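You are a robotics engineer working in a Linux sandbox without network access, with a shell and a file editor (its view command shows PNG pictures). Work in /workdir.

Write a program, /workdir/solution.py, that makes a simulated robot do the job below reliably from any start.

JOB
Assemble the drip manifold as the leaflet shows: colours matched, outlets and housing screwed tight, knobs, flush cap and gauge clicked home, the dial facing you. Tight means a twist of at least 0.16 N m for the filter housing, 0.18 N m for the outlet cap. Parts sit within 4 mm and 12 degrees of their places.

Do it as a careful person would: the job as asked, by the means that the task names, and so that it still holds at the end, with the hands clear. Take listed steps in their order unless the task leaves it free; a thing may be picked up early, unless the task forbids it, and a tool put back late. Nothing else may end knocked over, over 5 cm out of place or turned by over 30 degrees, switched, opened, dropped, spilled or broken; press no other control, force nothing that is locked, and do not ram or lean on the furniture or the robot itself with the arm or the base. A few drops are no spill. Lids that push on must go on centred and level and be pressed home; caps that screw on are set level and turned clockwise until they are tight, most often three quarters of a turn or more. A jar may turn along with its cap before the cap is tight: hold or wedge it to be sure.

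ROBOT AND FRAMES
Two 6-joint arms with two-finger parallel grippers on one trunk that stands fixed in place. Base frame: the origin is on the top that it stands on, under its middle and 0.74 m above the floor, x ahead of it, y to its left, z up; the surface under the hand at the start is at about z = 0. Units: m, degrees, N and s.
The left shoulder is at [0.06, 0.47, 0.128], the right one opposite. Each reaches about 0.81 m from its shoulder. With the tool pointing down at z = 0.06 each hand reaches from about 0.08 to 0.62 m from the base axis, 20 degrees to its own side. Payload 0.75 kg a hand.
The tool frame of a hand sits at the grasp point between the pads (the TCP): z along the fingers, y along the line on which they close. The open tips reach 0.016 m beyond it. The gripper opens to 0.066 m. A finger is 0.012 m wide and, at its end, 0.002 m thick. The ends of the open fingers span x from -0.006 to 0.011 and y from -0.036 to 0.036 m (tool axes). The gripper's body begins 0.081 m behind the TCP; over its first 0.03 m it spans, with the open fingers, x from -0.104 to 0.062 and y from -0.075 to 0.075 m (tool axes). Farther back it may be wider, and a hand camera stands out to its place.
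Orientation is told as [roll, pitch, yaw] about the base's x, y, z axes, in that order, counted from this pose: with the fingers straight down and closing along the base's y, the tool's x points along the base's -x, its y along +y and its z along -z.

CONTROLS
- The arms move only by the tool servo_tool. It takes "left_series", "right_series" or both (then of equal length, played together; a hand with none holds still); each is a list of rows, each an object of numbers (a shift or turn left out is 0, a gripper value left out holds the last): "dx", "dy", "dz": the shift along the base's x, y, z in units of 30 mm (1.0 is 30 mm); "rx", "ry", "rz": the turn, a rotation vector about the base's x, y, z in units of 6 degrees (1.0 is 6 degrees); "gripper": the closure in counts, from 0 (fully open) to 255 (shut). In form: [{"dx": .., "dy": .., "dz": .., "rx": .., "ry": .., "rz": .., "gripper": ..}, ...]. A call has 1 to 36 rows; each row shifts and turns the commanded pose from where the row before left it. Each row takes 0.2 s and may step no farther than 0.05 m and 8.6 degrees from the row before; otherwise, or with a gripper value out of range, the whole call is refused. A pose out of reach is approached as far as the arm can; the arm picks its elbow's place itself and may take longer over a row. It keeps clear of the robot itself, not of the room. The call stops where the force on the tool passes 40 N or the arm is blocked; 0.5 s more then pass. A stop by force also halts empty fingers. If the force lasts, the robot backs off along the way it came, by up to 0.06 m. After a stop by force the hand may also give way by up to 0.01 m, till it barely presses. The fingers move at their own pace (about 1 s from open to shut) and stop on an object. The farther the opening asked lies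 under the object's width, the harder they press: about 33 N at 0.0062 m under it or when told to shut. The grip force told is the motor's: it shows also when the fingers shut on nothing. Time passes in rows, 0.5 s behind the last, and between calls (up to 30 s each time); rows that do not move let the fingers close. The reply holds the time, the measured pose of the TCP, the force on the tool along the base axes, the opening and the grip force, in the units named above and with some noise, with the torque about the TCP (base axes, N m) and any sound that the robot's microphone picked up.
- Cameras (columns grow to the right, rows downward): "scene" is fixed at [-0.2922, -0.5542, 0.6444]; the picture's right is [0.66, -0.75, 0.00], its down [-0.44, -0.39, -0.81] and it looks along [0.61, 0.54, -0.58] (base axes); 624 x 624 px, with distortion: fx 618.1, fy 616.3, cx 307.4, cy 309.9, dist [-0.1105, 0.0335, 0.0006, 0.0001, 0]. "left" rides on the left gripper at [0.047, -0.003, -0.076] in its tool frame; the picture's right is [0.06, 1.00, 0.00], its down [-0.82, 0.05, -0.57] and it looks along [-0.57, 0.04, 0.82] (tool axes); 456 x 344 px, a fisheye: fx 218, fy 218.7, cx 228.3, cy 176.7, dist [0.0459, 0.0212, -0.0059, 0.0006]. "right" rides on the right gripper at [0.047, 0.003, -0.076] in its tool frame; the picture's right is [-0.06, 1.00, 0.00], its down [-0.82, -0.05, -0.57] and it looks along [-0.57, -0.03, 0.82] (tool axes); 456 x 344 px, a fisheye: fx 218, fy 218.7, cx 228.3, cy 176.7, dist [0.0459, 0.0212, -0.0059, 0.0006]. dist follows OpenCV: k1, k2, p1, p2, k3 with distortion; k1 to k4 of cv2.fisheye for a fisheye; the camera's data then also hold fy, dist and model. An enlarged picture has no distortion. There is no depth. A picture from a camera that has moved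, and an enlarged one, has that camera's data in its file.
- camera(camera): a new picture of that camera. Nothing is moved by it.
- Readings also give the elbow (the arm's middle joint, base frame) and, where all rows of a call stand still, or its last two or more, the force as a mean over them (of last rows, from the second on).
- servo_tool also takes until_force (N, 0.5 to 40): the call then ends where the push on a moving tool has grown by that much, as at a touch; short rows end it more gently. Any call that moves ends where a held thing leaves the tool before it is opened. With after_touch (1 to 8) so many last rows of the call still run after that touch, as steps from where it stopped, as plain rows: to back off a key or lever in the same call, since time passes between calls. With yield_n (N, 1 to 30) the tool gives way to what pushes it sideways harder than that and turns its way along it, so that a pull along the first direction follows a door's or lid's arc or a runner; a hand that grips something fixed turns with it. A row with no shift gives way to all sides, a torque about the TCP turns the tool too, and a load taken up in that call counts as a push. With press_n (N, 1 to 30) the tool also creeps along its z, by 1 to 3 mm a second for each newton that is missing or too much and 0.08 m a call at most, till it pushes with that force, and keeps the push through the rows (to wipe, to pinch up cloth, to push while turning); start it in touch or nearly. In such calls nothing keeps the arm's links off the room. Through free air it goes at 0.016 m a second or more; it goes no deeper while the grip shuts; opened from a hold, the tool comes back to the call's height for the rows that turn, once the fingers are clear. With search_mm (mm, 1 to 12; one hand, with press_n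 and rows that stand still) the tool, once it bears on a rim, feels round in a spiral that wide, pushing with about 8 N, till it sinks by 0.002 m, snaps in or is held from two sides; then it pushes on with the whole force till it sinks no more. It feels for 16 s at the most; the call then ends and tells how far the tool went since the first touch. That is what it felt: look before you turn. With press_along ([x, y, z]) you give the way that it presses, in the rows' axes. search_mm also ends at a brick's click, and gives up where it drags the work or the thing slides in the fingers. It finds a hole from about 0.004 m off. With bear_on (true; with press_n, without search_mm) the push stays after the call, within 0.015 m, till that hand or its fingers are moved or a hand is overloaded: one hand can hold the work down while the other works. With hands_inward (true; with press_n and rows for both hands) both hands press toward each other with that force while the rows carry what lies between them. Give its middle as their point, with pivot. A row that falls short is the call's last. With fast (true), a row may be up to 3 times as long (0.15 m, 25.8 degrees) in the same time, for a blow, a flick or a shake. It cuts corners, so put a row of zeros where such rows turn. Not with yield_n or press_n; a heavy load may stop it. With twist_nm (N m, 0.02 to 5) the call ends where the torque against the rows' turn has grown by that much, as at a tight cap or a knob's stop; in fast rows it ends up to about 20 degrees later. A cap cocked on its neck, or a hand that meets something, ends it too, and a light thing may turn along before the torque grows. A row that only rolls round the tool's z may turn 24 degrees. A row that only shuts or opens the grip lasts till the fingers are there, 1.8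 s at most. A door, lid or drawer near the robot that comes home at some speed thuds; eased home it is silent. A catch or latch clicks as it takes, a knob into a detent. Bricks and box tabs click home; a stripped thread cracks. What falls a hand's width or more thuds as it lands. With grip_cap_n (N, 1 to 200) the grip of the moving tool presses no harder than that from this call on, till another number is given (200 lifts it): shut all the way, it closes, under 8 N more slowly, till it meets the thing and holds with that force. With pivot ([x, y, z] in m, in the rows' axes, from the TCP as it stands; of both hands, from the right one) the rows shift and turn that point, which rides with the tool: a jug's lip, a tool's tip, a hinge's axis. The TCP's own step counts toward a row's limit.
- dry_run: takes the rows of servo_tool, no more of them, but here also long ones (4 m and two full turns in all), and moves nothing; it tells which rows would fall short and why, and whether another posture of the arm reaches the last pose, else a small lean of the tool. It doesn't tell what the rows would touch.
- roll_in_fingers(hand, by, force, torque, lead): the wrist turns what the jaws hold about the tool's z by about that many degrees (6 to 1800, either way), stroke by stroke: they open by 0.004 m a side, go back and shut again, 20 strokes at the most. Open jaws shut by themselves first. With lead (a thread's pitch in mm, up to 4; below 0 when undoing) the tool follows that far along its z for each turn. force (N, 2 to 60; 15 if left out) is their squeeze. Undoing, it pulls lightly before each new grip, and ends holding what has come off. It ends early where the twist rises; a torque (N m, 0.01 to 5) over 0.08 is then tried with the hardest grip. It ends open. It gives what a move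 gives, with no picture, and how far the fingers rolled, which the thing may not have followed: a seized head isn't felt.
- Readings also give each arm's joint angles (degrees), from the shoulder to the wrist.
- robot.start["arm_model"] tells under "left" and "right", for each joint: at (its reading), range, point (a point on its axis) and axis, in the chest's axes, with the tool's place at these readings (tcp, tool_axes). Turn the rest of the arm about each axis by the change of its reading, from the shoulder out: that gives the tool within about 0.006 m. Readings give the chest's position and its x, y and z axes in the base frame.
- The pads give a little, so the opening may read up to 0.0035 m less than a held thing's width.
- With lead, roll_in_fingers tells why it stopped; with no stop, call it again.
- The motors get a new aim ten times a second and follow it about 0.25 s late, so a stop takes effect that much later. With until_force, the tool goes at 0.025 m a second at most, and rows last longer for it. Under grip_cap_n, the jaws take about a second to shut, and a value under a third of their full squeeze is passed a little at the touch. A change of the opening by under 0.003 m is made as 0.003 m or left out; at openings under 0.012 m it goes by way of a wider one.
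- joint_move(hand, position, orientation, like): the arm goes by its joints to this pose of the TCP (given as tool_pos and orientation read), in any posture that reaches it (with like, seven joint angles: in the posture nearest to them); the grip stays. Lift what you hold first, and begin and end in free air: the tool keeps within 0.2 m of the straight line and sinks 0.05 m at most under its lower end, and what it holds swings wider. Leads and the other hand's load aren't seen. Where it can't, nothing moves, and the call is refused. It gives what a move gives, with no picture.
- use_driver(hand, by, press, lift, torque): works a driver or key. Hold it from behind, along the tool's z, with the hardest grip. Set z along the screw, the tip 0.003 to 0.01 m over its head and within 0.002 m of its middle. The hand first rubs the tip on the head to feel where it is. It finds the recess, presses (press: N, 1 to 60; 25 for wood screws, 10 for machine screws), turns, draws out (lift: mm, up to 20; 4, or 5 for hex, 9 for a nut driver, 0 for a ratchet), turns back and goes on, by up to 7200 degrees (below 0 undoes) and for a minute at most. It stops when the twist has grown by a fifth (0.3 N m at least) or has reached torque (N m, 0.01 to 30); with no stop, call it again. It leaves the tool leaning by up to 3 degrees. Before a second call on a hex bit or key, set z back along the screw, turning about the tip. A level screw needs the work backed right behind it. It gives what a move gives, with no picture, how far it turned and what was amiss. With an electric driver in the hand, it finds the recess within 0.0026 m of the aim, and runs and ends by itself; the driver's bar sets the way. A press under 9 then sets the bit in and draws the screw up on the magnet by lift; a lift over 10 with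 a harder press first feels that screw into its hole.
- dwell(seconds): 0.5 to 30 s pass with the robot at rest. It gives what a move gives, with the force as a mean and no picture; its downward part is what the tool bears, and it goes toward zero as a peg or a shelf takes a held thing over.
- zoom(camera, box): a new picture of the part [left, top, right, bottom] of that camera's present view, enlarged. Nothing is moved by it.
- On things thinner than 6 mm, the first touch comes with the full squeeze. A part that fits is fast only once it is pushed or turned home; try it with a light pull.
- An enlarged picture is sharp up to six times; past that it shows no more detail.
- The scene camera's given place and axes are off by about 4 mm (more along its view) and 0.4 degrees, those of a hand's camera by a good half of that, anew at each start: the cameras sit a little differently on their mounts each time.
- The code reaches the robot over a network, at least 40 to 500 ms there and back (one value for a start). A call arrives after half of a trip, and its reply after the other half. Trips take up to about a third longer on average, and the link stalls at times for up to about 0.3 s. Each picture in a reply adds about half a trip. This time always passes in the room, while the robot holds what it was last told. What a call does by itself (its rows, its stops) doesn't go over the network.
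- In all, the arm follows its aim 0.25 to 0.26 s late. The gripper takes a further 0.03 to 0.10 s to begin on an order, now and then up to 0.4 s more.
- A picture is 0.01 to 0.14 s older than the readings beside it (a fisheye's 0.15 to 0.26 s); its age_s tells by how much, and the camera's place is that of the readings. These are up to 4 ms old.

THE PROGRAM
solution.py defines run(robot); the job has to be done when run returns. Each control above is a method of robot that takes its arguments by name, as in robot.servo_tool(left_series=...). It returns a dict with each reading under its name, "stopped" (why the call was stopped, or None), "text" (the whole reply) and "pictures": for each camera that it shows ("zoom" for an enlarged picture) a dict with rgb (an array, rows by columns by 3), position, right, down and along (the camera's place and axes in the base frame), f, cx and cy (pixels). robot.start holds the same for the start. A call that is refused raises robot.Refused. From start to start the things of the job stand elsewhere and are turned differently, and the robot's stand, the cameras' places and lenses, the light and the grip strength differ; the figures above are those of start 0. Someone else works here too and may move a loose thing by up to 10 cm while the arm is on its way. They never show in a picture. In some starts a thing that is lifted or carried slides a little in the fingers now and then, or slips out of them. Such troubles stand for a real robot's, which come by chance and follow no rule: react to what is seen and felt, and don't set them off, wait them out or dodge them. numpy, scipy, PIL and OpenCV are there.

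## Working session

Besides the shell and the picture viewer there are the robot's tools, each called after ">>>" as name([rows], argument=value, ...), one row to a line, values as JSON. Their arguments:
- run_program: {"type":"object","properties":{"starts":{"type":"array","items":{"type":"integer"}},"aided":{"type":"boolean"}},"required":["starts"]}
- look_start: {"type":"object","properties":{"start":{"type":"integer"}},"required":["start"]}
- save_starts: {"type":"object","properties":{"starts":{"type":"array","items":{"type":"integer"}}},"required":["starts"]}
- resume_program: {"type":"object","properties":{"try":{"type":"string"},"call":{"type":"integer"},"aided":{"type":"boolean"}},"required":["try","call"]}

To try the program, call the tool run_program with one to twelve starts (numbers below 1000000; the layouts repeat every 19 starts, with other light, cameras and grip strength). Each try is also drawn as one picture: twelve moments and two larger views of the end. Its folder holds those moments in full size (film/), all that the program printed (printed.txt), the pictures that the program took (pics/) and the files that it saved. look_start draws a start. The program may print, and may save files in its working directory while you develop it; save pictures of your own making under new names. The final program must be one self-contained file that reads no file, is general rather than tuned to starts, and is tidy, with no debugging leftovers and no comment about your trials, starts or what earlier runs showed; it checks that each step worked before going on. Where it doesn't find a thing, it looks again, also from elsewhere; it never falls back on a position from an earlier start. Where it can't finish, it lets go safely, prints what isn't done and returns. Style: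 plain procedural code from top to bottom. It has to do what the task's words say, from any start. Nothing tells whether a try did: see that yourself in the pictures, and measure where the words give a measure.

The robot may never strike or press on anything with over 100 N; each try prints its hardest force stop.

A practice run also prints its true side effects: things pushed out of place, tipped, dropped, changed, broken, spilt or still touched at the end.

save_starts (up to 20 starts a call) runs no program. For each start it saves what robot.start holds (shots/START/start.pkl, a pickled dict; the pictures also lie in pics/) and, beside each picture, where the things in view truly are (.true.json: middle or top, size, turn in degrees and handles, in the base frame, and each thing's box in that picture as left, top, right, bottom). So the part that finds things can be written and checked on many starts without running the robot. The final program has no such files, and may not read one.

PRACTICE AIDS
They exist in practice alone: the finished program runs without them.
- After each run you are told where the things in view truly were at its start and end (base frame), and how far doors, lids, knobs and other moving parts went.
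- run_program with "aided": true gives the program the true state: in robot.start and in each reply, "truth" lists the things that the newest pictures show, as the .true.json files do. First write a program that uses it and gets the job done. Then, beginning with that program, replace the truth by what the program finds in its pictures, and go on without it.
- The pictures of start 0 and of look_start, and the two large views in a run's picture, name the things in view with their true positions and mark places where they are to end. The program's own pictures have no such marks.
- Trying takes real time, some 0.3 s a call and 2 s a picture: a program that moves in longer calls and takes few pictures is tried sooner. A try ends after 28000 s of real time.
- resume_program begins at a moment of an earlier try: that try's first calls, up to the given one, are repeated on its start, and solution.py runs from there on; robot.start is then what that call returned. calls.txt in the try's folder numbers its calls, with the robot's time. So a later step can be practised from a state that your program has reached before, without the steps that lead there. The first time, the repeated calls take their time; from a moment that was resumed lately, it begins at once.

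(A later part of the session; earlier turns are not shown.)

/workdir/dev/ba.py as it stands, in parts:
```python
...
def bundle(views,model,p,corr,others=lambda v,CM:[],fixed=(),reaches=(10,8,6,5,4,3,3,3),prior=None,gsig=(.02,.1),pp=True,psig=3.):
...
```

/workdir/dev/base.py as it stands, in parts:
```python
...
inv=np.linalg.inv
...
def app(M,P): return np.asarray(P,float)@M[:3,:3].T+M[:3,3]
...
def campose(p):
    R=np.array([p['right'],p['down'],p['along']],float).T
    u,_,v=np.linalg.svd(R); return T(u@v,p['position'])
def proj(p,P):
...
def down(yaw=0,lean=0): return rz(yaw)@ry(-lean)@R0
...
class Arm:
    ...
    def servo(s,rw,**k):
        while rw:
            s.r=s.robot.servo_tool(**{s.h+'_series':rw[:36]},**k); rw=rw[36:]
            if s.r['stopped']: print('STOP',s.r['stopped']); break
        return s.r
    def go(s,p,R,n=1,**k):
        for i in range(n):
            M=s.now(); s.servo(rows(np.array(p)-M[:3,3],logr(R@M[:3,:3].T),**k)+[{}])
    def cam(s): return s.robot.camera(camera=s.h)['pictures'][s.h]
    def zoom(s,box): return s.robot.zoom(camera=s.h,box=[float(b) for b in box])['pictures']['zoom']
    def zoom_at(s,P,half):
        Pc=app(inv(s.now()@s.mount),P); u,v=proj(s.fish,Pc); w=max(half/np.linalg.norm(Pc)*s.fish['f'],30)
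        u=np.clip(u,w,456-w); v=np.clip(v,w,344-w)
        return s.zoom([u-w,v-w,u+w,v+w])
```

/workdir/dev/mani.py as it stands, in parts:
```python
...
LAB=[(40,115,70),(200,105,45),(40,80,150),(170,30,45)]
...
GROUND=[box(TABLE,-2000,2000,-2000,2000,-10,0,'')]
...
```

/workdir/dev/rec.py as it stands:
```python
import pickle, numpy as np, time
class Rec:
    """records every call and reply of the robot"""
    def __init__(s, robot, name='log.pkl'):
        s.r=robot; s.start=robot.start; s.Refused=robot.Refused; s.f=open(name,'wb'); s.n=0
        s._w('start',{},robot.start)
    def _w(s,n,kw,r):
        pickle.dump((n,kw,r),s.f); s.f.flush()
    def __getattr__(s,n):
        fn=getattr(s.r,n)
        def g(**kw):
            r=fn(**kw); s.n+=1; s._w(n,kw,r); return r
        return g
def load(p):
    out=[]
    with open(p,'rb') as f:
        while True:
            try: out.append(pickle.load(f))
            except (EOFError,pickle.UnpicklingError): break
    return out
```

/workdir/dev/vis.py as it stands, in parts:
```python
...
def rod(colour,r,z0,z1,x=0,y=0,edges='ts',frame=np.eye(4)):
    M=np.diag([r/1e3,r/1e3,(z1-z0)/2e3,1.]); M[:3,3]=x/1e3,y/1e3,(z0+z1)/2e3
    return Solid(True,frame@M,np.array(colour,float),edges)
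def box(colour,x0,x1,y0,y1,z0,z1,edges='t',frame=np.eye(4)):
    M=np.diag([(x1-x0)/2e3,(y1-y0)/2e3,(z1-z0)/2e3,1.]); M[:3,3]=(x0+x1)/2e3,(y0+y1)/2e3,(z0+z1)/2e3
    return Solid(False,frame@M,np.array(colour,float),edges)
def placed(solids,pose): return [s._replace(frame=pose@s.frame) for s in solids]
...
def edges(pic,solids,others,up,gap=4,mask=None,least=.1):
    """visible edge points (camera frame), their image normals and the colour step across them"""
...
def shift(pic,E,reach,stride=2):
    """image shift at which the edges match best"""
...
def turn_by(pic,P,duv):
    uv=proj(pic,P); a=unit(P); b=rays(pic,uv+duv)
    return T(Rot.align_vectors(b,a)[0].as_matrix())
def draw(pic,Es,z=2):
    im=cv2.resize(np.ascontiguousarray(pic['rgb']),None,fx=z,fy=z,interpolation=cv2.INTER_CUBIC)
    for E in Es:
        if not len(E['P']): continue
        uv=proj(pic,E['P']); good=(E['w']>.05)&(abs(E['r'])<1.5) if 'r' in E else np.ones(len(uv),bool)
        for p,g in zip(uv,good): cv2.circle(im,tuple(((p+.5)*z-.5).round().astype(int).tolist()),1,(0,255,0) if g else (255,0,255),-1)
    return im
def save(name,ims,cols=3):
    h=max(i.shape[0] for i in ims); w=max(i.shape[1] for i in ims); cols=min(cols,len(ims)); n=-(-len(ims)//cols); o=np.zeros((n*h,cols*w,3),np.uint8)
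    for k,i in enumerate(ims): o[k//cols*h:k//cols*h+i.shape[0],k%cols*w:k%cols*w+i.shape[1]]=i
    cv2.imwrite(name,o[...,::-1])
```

View /workdir/tmp/a.png

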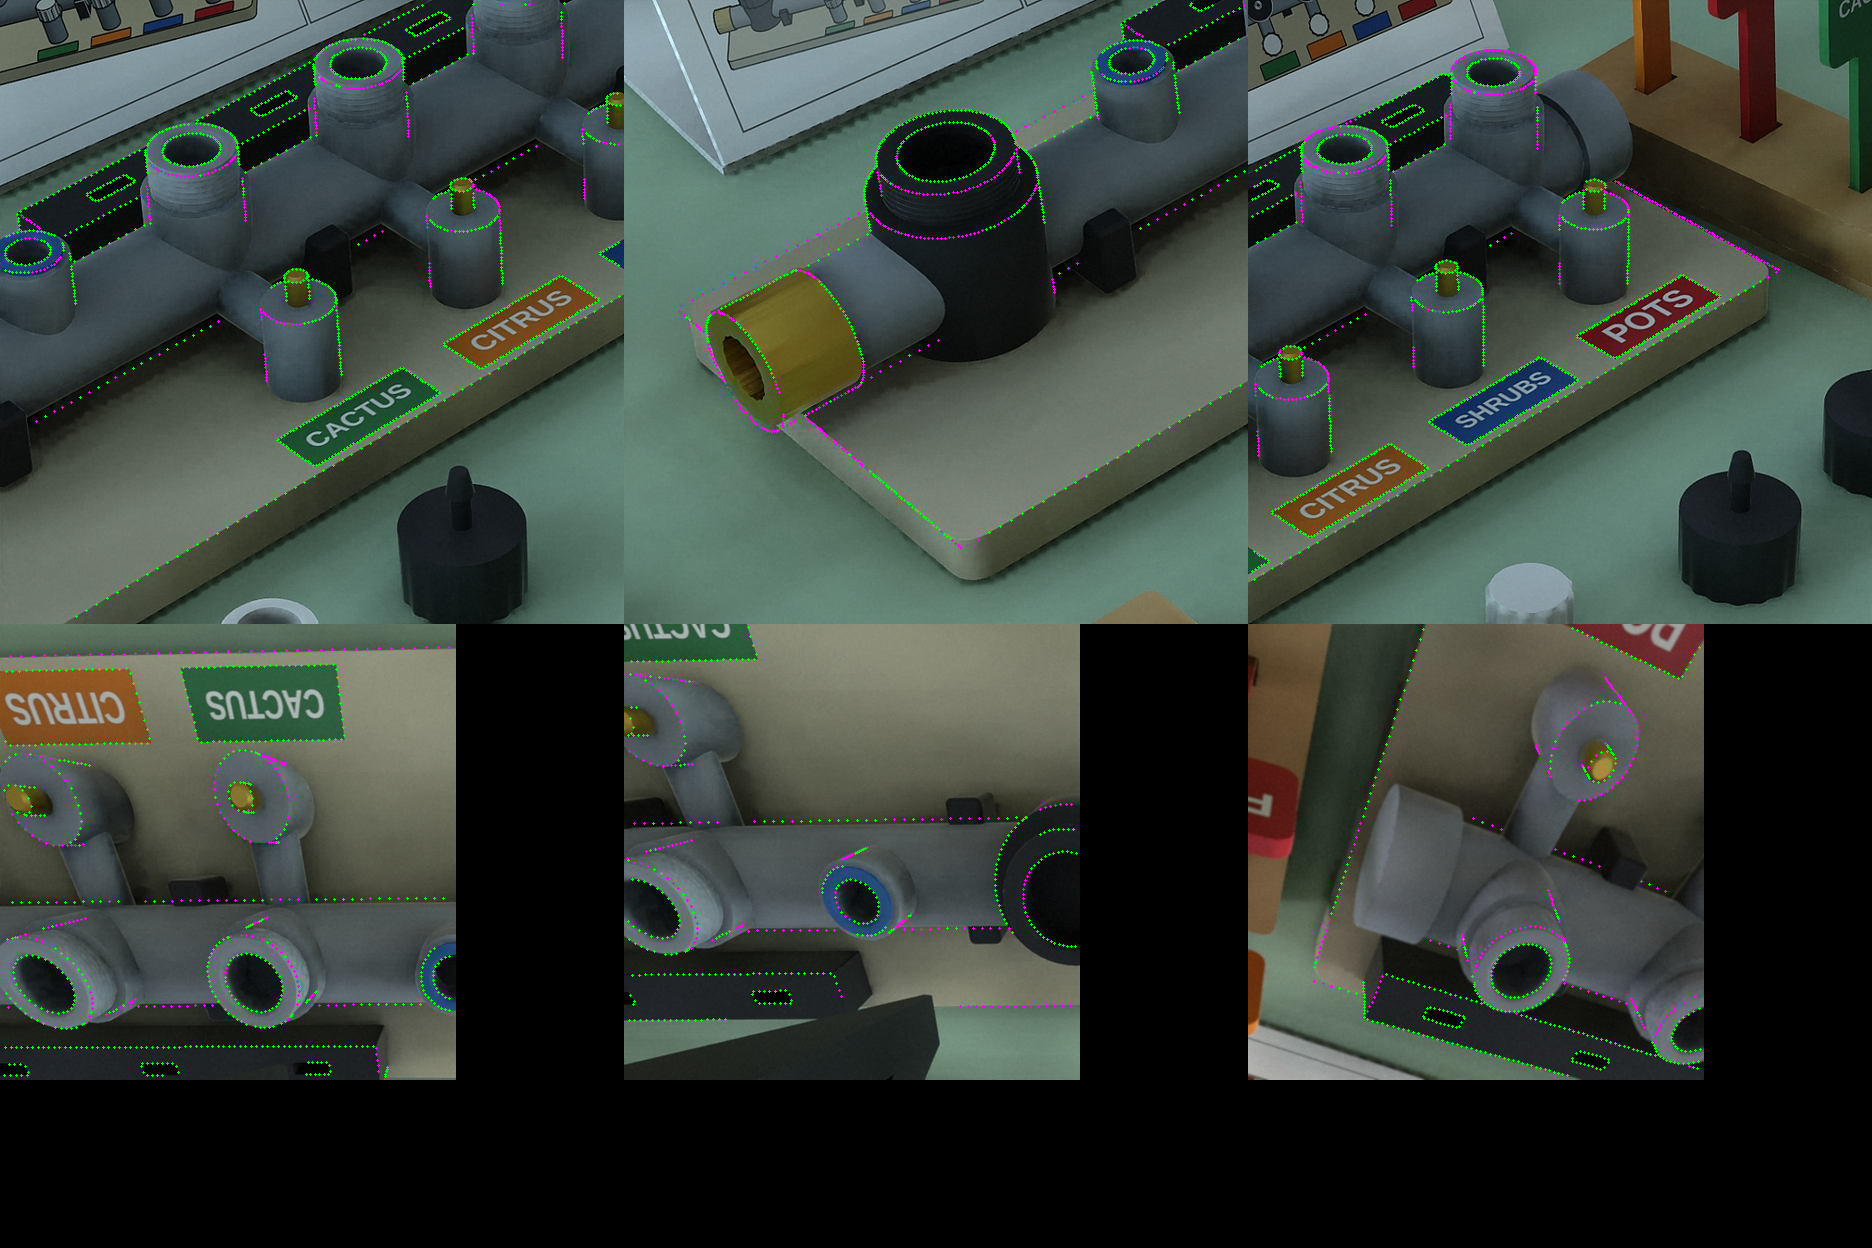

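```bash
cd /workdir; cat > solution.py <<'E'
import numpy as np, sys
sys.path.insert(0,'/workdir/dev')
from rec import Rec
from base import *
def run(robot):
    robot=Rec(robot)
    L=Arm(robot,'left'); Rr=Arm(robot,'right')
    Rr.go([.25,-.35,.25],down(0))
    sc=robot.start['pictures']['scene']
    parts=dict(screen=(.217,.165,.029),ins=(.117,.172,.013),house=(.456,.335,.025),flush=(.17,.373,.008),gauge=(.001,.166,.01),cap=(.246,.075,.021),knob=(.099,.073,.008),block=(.215,.25,.01),mark=(.262,-.234,.056),cap2=(.353,.349,.021))
    def shots(A,p,yaw,lean,names,half=.035):
        A.go(p,down(yaw,lean)); A.servo([{}]*2)
        A.cam()
        for n in names: A.zoom_at(np.array(parts[n]),{'mark':.07,'house':.05,'gauge':.05,'block':.06,'screen':.045}.get(n,.03))
    shots(L,[.456,.335,.09],0,0,['house'])
    shots(L,[.42,.335,.09],-10,25,['house'])
    shots(L,[.456,.39,.10],-90,20,['house'])
    shots(L,[.353,.349,.08],-20,0,['cap2'])
    shots(L,[.30,.35,.07],-20,25,['cap2'])
    shots(L,[.215,.25,.10],-50,0,['block','screen','ins','cap'])
    shots(L,[.217,.165,.10],-60,0,['screen','cap','ins'])
    shots(L,[.117,.172,.07],-80,0,['ins','knob','gauge'])
    shots(L,[.099,.09,.07],-80,10,['knob'])
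    L.go([.1,.2,.12],down(-90))
    shots(L,[.001,.166,.08],-100,0,['gauge'])
    shots(L,[.03,.22,.07],-100,20,['gauge','ins','knob'])
    shots(L,[.19,.35,.06],-40,0,['flush','block'])
    L.go([.3,.6,.25],down(0))
    for n,q in parts.items():
        u,v=proj(sc,app(inv(campose(sc)),q)); robot.zoom(camera='scene',box=[float(x) for x in(u-40,v-40,u+40,v+40)])
    shots(Rr,[.20,-.24,.13],0,25,['mark'])
    shots(Rr,[.26,-.24,.16],0,0,['mark'])
    shots(Rr,[.26,-.29,.15],90,20,['mark'])
    Rr.go([.25,-.35,.25],down(0))
E
```

```text
(no output)
```

>>> run_program(starts=[8])

```text
start 8: the program ran to its end; ended at 79 s after 84 calls; force stops 0; side effects: none; picture: runs/007_start8/film.png
truly, at the start (base frame, m): drip manifold middle [0.367, 0.038, 0.039], turned -90.0 degrees; filter screen middle [0.217, 0.165, 0.029], turned -34.0 degrees; flow insert middle [0.117, 0.172, 0.013], turned 124.0 degrees; line marker middle [0.308, -0.231, 0.056], turned -86.0 degrees; flow insert middle [0.249, 0.45, 0.013], turned 170.0 degrees; line marker middle [0.4, -0.225, 0.056], turned -86.0 degrees; flow insert middle [0.103, 0.121, 0.013], turned 106.0 degrees; line marker middle [0.262, -0.234, 0.056], turned -86.0 degrees; flow insert middle [0.088, 0.293, 0.013], turned -70.0 degrees; line marker middle [0.354, -0.228, 0.056], turned -86.0 degrees; filter housing middle [0.456, 0.335, 0.025], turned -97.0 degrees; flush cap middle [0.17, 0.373, 0.008], turned -43.0 degrees; pressure gauge middle [0.001, 0.166, 0.01], turned -13.0 degrees; outlet cap middle [0.246, 0.075, 0.021], turned 43.0 degrees; valve knob middle [0.099, 0.073, 0.008], turned -90.0 degrees; outlet cap middle [0.353, 0.349, 0.021], turned 149.0 degrees
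truly, at the end (base frame, m): drip manifold middle [0.367, 0.038, 0.039], turned -90.0 degrees; filter screen middle [0.217, 0.165, 0.029], turned -34.0 degrees; flow insert middle [0.117, 0.172, 0.013], turned 124.0 degrees; line marker middle [0.308, -0.231, 0.056], turned -86.0 degrees; flow insert middle [0.249, 0.45, 0.013], turned 170.0 degrees; line marker middle [0.4, -0.225, 0.056], turned -86.0 degrees; flow insert middle [0.103, 0.121, 0.013], turned 106.0 degrees; line marker middle [0.262, -0.234, 0.056], turned -86.0 degrees; flow insert middle [0.088, 0.293, 0.013], turned -70.0 degrees; line marker middle [0.354, -0.228, 0.056], turned -86.0 degrees; filter housing middle [0.456, 0.335, 0.025], turned -97.0 degrees; flush cap middle [0.17, 0.373, 0.008], turned -43.0 degrees; pressure gauge middle [0.001, 0.166, 0.01], turned -13.0 degrees; outlet cap middle [0.246, 0.075, 0.021], turned 43.0 degrees; valve knob middle [0.099, 0.073, 0.008], turned -90.0 degrees; outlet cap middle [0.353, 0.349, 0.021], turned 149.0 degrees
```

```bash
cd /workdir; cat > tmp/mont.py <<'E'
import sys
from PIL import Image, ImageDraw
out=sys.argv[1]; cols=int(sys.argv[2]); w=int(sys.argv[3]); fs=sys.argv[4:]
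ims=[Image.open(f).convert('RGB') for f in fs]
ims=[i.resize((w,int(w*i.height/i.width)),Image.LANCZOS) for i in ims]
h=max(i.height for i in ims); rows=(len(ims)+cols-1)//cols
im=Image.new('RGB',(w*cols,h*rows))
for k,i in enumerate(ims):
    im.paste(i,((k%cols)*w,(k//cols)*h))
    ImageDraw.Draw(im).text(((k%cols)*w+3,(k//cols)*h+3),fs[k].split('/')[-1][:-4],fill=(255,255,0))
im.save(out)
E
P=runs/007_start8/pics; python3 tmp/mont.py tmp/a.png 7 256 $P/*zoom.png
```

```text
(no output)
```

View /workdir/tmp/a.png

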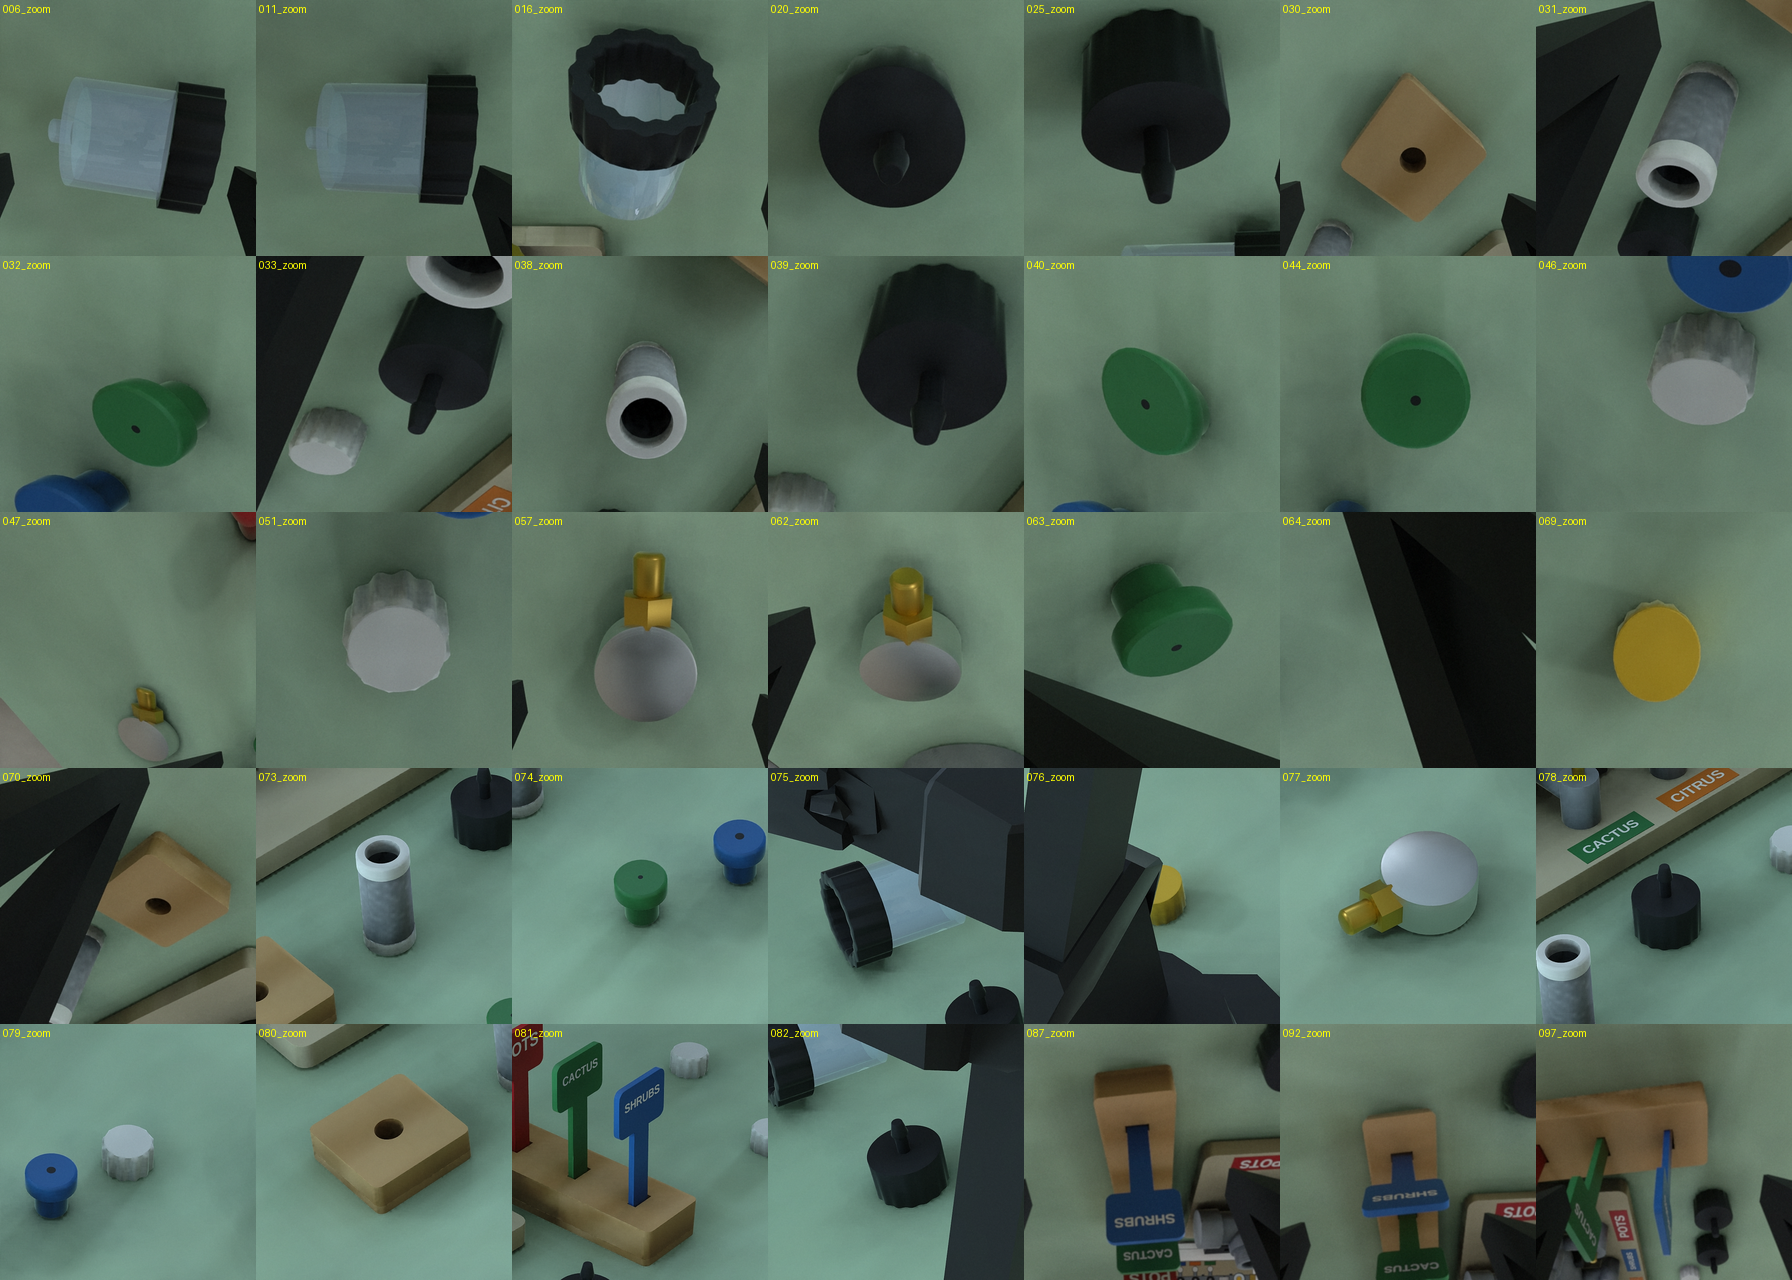

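```bash
cd /workdir; cat > dev/ba3.py <<'E'
import sys,json,pickle; sys.path.insert(0,'/workdir/dev')
from mani import *; from ba import *
from PIL import Image
def pic(k,run='007_start8'):
    p=json.load(open(f'runs/{run}/pics/{k:03d}_zoom.json')); p['rgb']=np.array(Image.open(f'runs/{run}/pics/{k:03d}_zoom.png').convert('RGB')); p['cx']-=.5; p['cy']-=.5; return p
o=lambda p:type('o',(),p)
WHITE=(175,172,175); WOOD=(175,130,85); CLEAR=(135,155,170)
def knob(p): g=o(p); return [rod(WHITE,g.R,0,g.h,edges='ts')]
def ins(p): g=o(p); return [rod(LAB[0],g.r,0,g.z,edges='s'),rod(LAB[0],g.R,g.z,g.h,edges='tbs'),rod(HOLE,g.q,g.h,g.h+.05)]
def cap(p): g=o(p); return [rod(BLACK,g.R,0,g.z,edges='tbs'),rod(BLACK,g.r,g.z,g.h,edges='ts')]
def screen(p): g=o(p); return [rod((150,148,150),g.R,0,g.z,edges='s'),rod((120,122,135),g.r,g.z,g.h-g.z,edges='s'),rod((185,185,185),g.R,g.h-g.z,g.h,edges='tbs'),rod((70,70,70),g.q,g.h,g.h+.05)]
def house(p): g=o(p); return [rod(BLACK,g.R,0,g.z,edges='tbs'),rod(CLEAR,g.r,g.z,g.t,edges='ts'),rod(CLEAR,g.q,g.t,g.h,edges='ts')]
def gauge(p): g=o(p); return [rod(BRASS,g.r,0,g.z,edges='bs'),rod(BRASS,g.n,g.z,g.c-g.R+1,edges='s'),rod((150,148,155),g.R,-g.t,g.t,edges='tb',frame=T(rx(90),(0,0,g.c/1e3)))]
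def mark(p): g=o(p); return [box(LAB[2],-2,2,-g.w,g.w,0,g.z,'s'),box(LAB[2],-2,2,-g.W,g.W,g.z,g.h,'tbs')]
def block(p): g=o(p); return [box(WOOD,-g.a,g.a,-g.b,g.b,0,g.h,'tb'),rod((40,28,15),g.r,g.h,g.h+.05)]
def lying(c,yaw,tilt,half): return T(rz(yaw)@rx(tilt),c)@T(p=(0,0,-half))
jobs=[('knob',knob,dict(R=12.6,h=15),('h',),T(p=(.099,.073,0)),[51,46,79]),
('ins',ins,dict(r=7.5,z=16,R=12.5,h=25,q=1.2),('R',),T(p=(.117,.172,0)),[44,63,40,74]),
('cap',cap,dict(R=18,z=24,r=3.5,h=42),('R',),T(p=(.353,.349,0)),[20,25,82]),
('screen',screen,dict(R=13,r=12,z=7,h=58,q=8.5),('h',),T(p=(.217,.165,0)),[31,38,73]),
('house',house,dict(R=26.5,z=18,r=21.5,t=62,q=4.5,h=69),('h',),lying((.456,.335,.025),-7,96,.0345),[6,11,75]),
('gauge',gauge,dict(r=6,z=15,n=9,c=45,R=22,t=10),('R',),lying((.001,.166,.01),-13,91,.0335),[57,62,77]),
('mark',mark,dict(w=6.5,z=72,W=22,h=102),('W','h'),T(rz(4),(.262,-.234,.005)),[87,92,81]),
('block',block,dict(a=30,b=30,h=18,r=7),(),T(rz(-10),(.222,.238,0)),[30,80])]
ims=[]
for name,model,p,fixed,Mw,ks in jobs:
    if len(sys.argv)>1 and name not in sys.argv[1:]: continue
    views=[]; corr={}
    for k in ks:
        pc=pic(k); C=campose(pc); up=inv(C)[:3,2]; G=placed(GROUND,inv(C)@T(p=(0,0,-.01))); best=None
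        for a in ((0,) if name not in('house','gauge','block') else range(0,360 if name!='block' else 90,15 if name=='block' else 90)):
            c=app(Mw,(0,0,.0345 if name=='house' else .0335))
            CM=inv(C)@T(p=c)@T(rz(a))@T(p=-c)@Mw
            E=edges(pc,placed(model(p),CM),G,up); d,sc=shift(pc,E,110,5)
            if best is None or sc>best[0]: best=sc,CM,turn_by(pc,E['P'],d),a
        views.append(dict(pic=pc,grp=k,CM0=best[1],up=up,G=G)); corr[k]=best[2]
    print(name,best[3]); bundle(views,model,p,corr,lambda v,CM:v['G'],fixed,(16,16,12,10,8,6,5,4,3,3),gsig=(.0005,.003),pp=False,psig=.3)
    ims+=[cv2.resize(draw(v['pic'],[v['E']],1),(300,300),interpolation=cv2.INTER_AREA) for v in views]
save('tmp/a.png',ims,6)
E
python3 dev/ba3.py
```

```text
knob 0
inl 0.67 med 0.34 pp [0. 0. 0. 0.]
R=11.56(0.02)
ins 0
inl 0.83 med 0.53 pp [0. 0. 0. 0.]
r=7.68(0.04) z=15.36(0.19) h=22.96(0.18) q=1.04(0.05)
cap 0
inl 0.74 med 0.25 pp [0. 0. 0. 0.]
z=22.52(0.07) r=2.77(0.02) h=41.43(0.09)
screen 0
inl 0.73 med 0.3 pp [0. 0. 0. 0.]
R=12.53(0.03) r=12.27(0.04) z=7.77(0.06) q=8.40(0.02)
house 0
inl 0.74 med 0.33 pp [0. 0. 0. 0.]
R=26.44(0.03) z=17.21(0.05) r=22.44(0.04) t=58.95(0.07) q=3.79(0.18)
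gauge 0
inl 0.66 med 0.33 pp [0. 0. 0. 0.]
r=5.79(0.02) z=15.00(0.30) n=10.41(0.05) c=44.51(0.06) t=10.20(0.04)
mark 0
inl 0.7 med 0.3 pp [0. 0. 0. 0.]
w=7.08(0.03) z=68.81(0.10)
block 15
inl 0.68 med 0.24 pp [0. 0. 0. 0.]
a=27.19(0.03) b=28.35(0.04) h=18.49(0.06) r=6.63(0.05)
```

View /workdir/tmp/a.png

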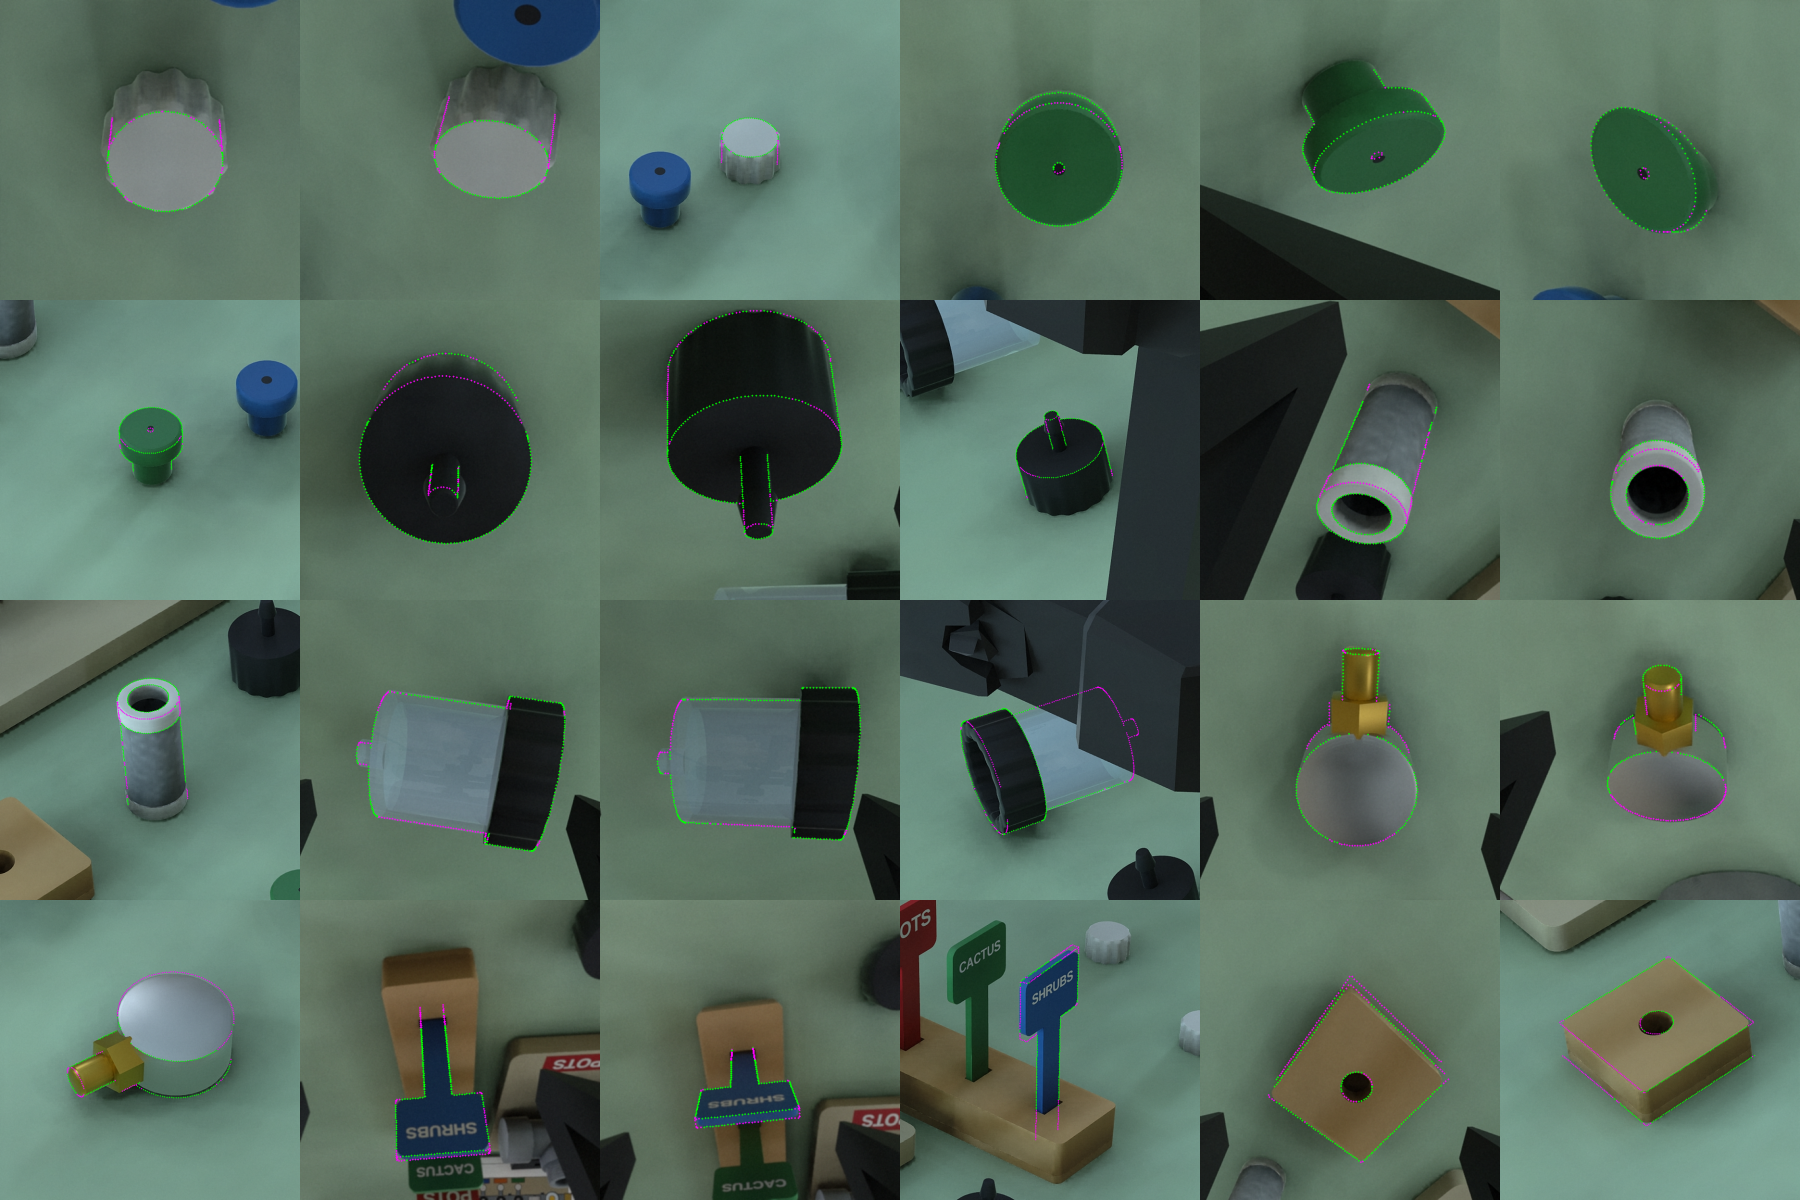

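```bash
cd /workdir; cat > solution.py <<'E'
import numpy as np, sys
sys.path.insert(0,'/workdir/dev')
from rec import Rec
from base import *
def run(robot):
    robot=Rec(robot)
    m=[t for t in robot.start['truth'] if t['name']=='drip manifold'][0]; c=np.array(m['centre'])
    A={h:Arm(robot,h) for h in('left','right')}
    rng=np.random.default_rng(int(c[0]*1000))
    for h,sg in(('left',1),('right',-1)):
        a=A[h]; o=A['right' if h=='left' else 'left']
        o.go([.25,-sg*.36,.25],down(0))
        a.go([.3,sg*.15,.2],down(0))
        for i in range(14):
            while 1:
                p=np.array([c[0]+rng.uniform(-.14,.02),sg*rng.uniform(-.02,.22),rng.uniform(.13 if sg>0 else .15,.2)]); yaw=-sg*rng.uniform(-25,80); lean=rng.choice([0,0,rng.uniform(-10,30)])
                R=down(yaw,lean); w=p-.2*R[:,2]
                if np.linalg.norm(w-[.06,sg*.47,.128])<.59: break
            a.go(p,R); a.servo([{}]); a.cam()
            if i%3==0: a.zoom([110,0,346,200])
E
```

```text
(no output)
```

>>> run_program(starts=[2,5,11,15], aided=true)

```text
start 2: the program ran to its end; ended at 103 s after 98 calls; force stops 0; side effects: none; picture: runs/008_start2/film.png
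truly, at the start (base frame, m): drip manifold middle [0.434, -0.014, 0.039], turned -90.0 degrees; filter screen middle [0.308, -0.065, 0.029], turned -157.0 degrees; flow insert middle [0.287, -0.129, 0.013], turned -168.0 degrees; line marker middle [0.361, -0.35, 0.056], turned -96.0 degrees; flow insert middle [0.324, 0.037, 0.013], turned 118.0 degrees; line marker middle [0.452, -0.36, 0.056], turned -96.0 degrees; flow insert middle [0.128, -0.27, 0.013], turned 140.0 degrees; line marker middle [0.315, -0.345, 0.056], turned -96.0 degrees; flow insert middle [0.205, 0.251, 0.013], turned 134.0 degrees; line marker middle [0.407, -0.355, 0.056], turned -96.0 degrees; filter housing middle [0.509, 0.29, 0.025], turned 113.0 degrees; flush cap middle [0.105, 0.323, 0.008], turned -23.0 degrees; pressure gauge middle [0.217, 0.107, 0.01], turned 139.0 degrees; outlet cap middle [0.248, 0.358, 0.021], turned 163.0 degrees; valve knob middle [0.413, -0.479, 0.008], turned 91.0 degrees; outlet cap middle [0.124, 0.194, 0.021], turned -140.0 degrees
truly, at the end (base frame, m): drip manifold middle [0.434, -0.014, 0.039], turned -90.0 degrees; filter screen middle [0.308, -0.065, 0.029], turned -157.0 degrees; flow insert middle [0.287, -0.129, 0.013], turned -168.0 degrees; line marker middle [0.361, -0.35, 0.056], turned -96.0 degrees; flow insert middle [0.324, 0.037, 0.013], turned 118.0 degrees; flow insert middle [0.128, -0.27, 0.013], turned 140.0 degrees; line marker middle [0.315, -0.345, 0.056], turned -96.0 degrees; flow insert middle [0.205, 0.251, 0.013], turned 134.0 degrees; line marker middle [0.407, -0.355, 0.056], turned -96.0 degrees; filter housing middle [0.509, 0.29, 0.025], turned 113.0 degrees; flush cap middle [0.105, 0.323, 0.008], turned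 -23.0 degrees; pressure gauge middle [0.217, 0.107, 0.01], turned 139.0 degrees; outlet cap middle [0.248, 0.358, 0.021], turned 163.0 degrees; valve knob middle [0.413, -0.479, 0.008], turned 91.0 degrees; outlet cap middle [0.124, 0.194, 0.021], turned -140.0 degrees; valve knob middle [0.345, -0.44, 0.008], turned -145.0 degrees

start 5: the program ran to its end; ended at 104 s after 98 calls; force stops 0; side effects: none; picture: runs/008_start5/film.png
truly, at the start (base frame, m): drip manifold middle [0.42, 0.056, 0.039], turned -90.0 degrees; filter screen middle [0.28, 0.416, 0.029], turned -112.0 degrees; flow insert middle [0.163, 0.155, 0.013], turned 13.0 degrees; line marker middle [0.397, -0.309, 0.056], turned -111.0 degrees; flow insert middle [0.501, 0.329, 0.013], turned 45.0 degrees; line marker middle [0.483, -0.342, 0.056], turned -111.0 degrees; flow insert middle [0.229, -0.098, 0.013], turned -66.0 degrees; line marker middle [0.354, -0.293, 0.056], turned -111.0 degrees; flow insert middle [0.143, -0.111, 0.013], turned 54.0 degrees; line marker middle [0.44, -0.326, 0.056], turned -111.0 degrees; filter housing middle [0.158, 0.245, 0.025], turned 65.0 degrees; flush cap middle [0.296, 0.026, 0.008], turned 126.0 degrees; pressure gauge middle [0.231, 0.284, 0.01], turned -79.0 degrees; outlet cap middle [0.356, 0.345, 0.021], turned 131.0 degrees; valve knob middle [0.23, -0.014, 0.008], turned 74.0 degrees; outlet cap middle [0.066, 0.309, 0.021], turned -115.0 degrees
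truly, at the end (base frame, m): drip manifold middle [0.42, 0.056, 0.039], turned -90.0 degrees; filter screen middle [0.28, 0.416, 0.029], turned -112.0 degrees; flow insert middle [0.163, 0.155, 0.013], turned 13.0 degrees; line marker middle [0.397, -0.309, 0.056], turned -111.0 degrees; flow insert middle [0.501, 0.329, 0.013], turned 45.0 degrees; line marker middle [0.483, -0.342, 0.056], turned -111.0 degrees; flow insert middle [0.229, -0.098, 0.013], turned -66.0 degrees; line marker middle [0.354, -0.293, 0.056], turned -111.0 degrees; flow insert middle [0.143, -0.111, 0.013], turned 54.0 degrees; line marker middle [0.44, -0.326, 0.056], turned -111.0 degrees; filter housing middle [0.158, 0.245, 0.025], turned 65.0 degrees; flush cap middle [0.296, 0.026, 0.008], turned 126.0 degrees; pressure gauge middle [0.231, 0.284, 0.01], turned -79.0 degrees; outlet cap middle [0.356, 0.345, 0.021], turned 131.0 degrees; valve knob middle [0.23, -0.014, 0.008], turned 74.0 degrees; outlet cap middle [0.066, 0.309, 0.021], turned -115.0 degrees

start 11: the program ran to its end; ended at 88 s after 98 calls; force stops 0; side effects: none; picture: runs/008_start11/film.png
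truly, at the start (base frame, m): drip manifold middle [0.365, -0.009, 0.039], turned -90.0 degrees; filter screen middle [0.307, 0.332, 0.029], turned -48.0 degrees; flow insert middle [0.238, -0.044, 0.013], turned -36.0 degrees; line marker middle [0.32, -0.373, 0.056], turned -93.0 degrees; flow insert middle [0.394, 0.249, 0.013], turned 4.0 degrees; line marker middle [0.412, -0.379, 0.056], turned -93.0 degrees; flow insert middle [0.307, -0.301, 0.013], turned 22.0 degrees; line marker middle [0.274, -0.371, 0.056], turned -93.0 degrees; flow insert middle [0.137, 0.299, 0.013], turned -29.0 degrees; line marker middle [0.366, -0.376, 0.056], turned -93.0 degrees; filter housing middle [0.381, 0.352, 0.025], turned -79.0 degrees; flush cap middle [0.159, -0.069, 0.008], turned 120.0 degrees; pressure gauge middle [0.229, 0.255, 0.01], turned -131.0 degrees; outlet cap middle [0.243, -0.171, 0.021], turned 110.0 degrees; valve knob middle [0.118, -0.222, 0.008], turned -105.0 degrees; outlet cap middle [0.129, 0.11, 0.021], turned -46.0 degrees
truly, at the end (base frame, m): drip manifold middle [0.365, -0.009, 0.039], turned -90.0 degrees; filter screen middle [0.307, 0.332, 0.029], turned -48.0 degrees; flow insert middle [0.238, -0.044, 0.013], turned -36.0 degrees; line marker middle [0.32, -0.373, 0.056], turned -93.0 degrees; flow insert middle [0.394, 0.249, 0.013], turned 4.0 degrees; line marker middle [0.412, -0.379, 0.056], turned -93.0 degrees; flow insert middle [0.307, -0.301, 0.013], turned 22.0 degrees; line marker middle [0.274, -0.371, 0.056], turned -93.0 degrees; flow insert middle [0.137, 0.299, 0.013], turned -29.0 degrees; line marker middle [0.366, -0.376, 0.056], turned -93.0 degrees; filter housing middle [0.381, 0.352, 0.025], turned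 -79.0 degrees; flush cap middle [0.159, -0.069, 0.008], turned 120.0 degrees; pressure gauge middle [0.229, 0.255, 0.01], turned -131.0 degrees; outlet cap middle [0.243, -0.171, 0.021], turned 110.0 degrees; valve knob middle [0.118, -0.222, 0.008], turned -105.0 degrees; outlet cap middle [0.129, 0.11, 0.021], turned -46.0 degrees

start 15: the program ran to its end; ended at 120 s after 98 calls; force stops 0; side effects: none; picture: runs/008_start15/film.png
truly, at the start (base frame, m): drip manifold middle [0.434, 0.036, 0.039], turned -90.0 degrees; filter screen middle [0.28, 0.126, 0.029], turned -175.0 degrees; flow insert middle [0.214, 0.098, 0.013], turned 170.0 degrees; line marker middle [0.401, -0.333, 0.056], turned -87.0 degrees; flow insert middle [0.242, 0.327, 0.013], turned 161.0 degrees; line marker middle [0.493, -0.328, 0.056], turned -87.0 degrees; flow insert middle [0.359, -0.246, 0.013], turned -166.0 degrees; line marker middle [0.356, -0.335, 0.056], turned -87.0 degrees; flow insert middle [0.317, 0.178, 0.013], turned 125.0 degrees; line marker middle [0.447, -0.33, 0.056], turned -87.0 degrees; filter housing middle [0.506, 0.318, 0.025], turned 41.0 degrees; flush cap middle [0.188, 0.274, 0.008], turned 12.0 degrees; pressure gauge middle [0.413, 0.428, 0.01], turned -68.0 degrees; outlet cap middle [0.302, 0.332, 0.021], turned -80.0 degrees; valve knob middle [0.193, 0.196, 0.008], turned -32.0 degrees; outlet cap middle [0.249, -0.07, 0.021], turned -172.0 degrees
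truly, at the end (base frame, m): drip manifold middle [0.434, 0.036, 0.039], turned -90.0 degrees; filter screen middle [0.28, 0.126, 0.029], turned -175.0 degrees; flow insert middle [0.214, 0.098, 0.013], turned 170.0 degrees; line marker middle [0.401, -0.333, 0.056], turned -87.0 degrees; flow insert middle [0.242, 0.327, 0.013], turned 161.0 degrees; line marker middle [0.493, -0.328, 0.056], turned -87.0 degrees; flow insert middle [0.359, -0.246, 0.013], turned -166.0 degrees; line marker middle [0.356, -0.335, 0.056], turned -87.0 degrees; flow insert middle [0.317, 0.178, 0.013], turned 125.0 degrees; line marker middle [0.447, -0.33, 0.056], turned -87.0 degrees; filter housing middle [0.506, 0.318, 0.025], turned 41.0 degrees; flush cap middle [0.188, 0.274, 0.008], turned 12.0 degrees; pressure gauge middle [0.413, 0.428, 0.01], turned -68.0 degrees; outlet cap middle [0.302, 0.332, 0.021], turned -80.0 degrees; valve knob middle [0.193, 0.196, 0.008], turned -32.0 degrees; outlet cap middle [0.249, -0.07, 0.021], turned -172.0 degrees
```

```bash
cd /workdir; ls -d runs/* | tail -4; for d in $(ls -d runs/* | tail -4); do stat -c '%y' $d/solution.py $d/log.pkl; done
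```

```text
runs/008_start11
runs/008_start15
runs/008_start2
runs/008_start5
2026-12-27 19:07:45.080046129 +0000
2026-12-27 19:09:40.424292225 +0000
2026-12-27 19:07:23.788515670 +0000
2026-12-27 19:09:43.524292356 +0000
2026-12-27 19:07:41.489440641 +0000
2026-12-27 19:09:52.424292731 +0000
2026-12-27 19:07:38.818838661 +0000
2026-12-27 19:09:45.900292456 +0000
```

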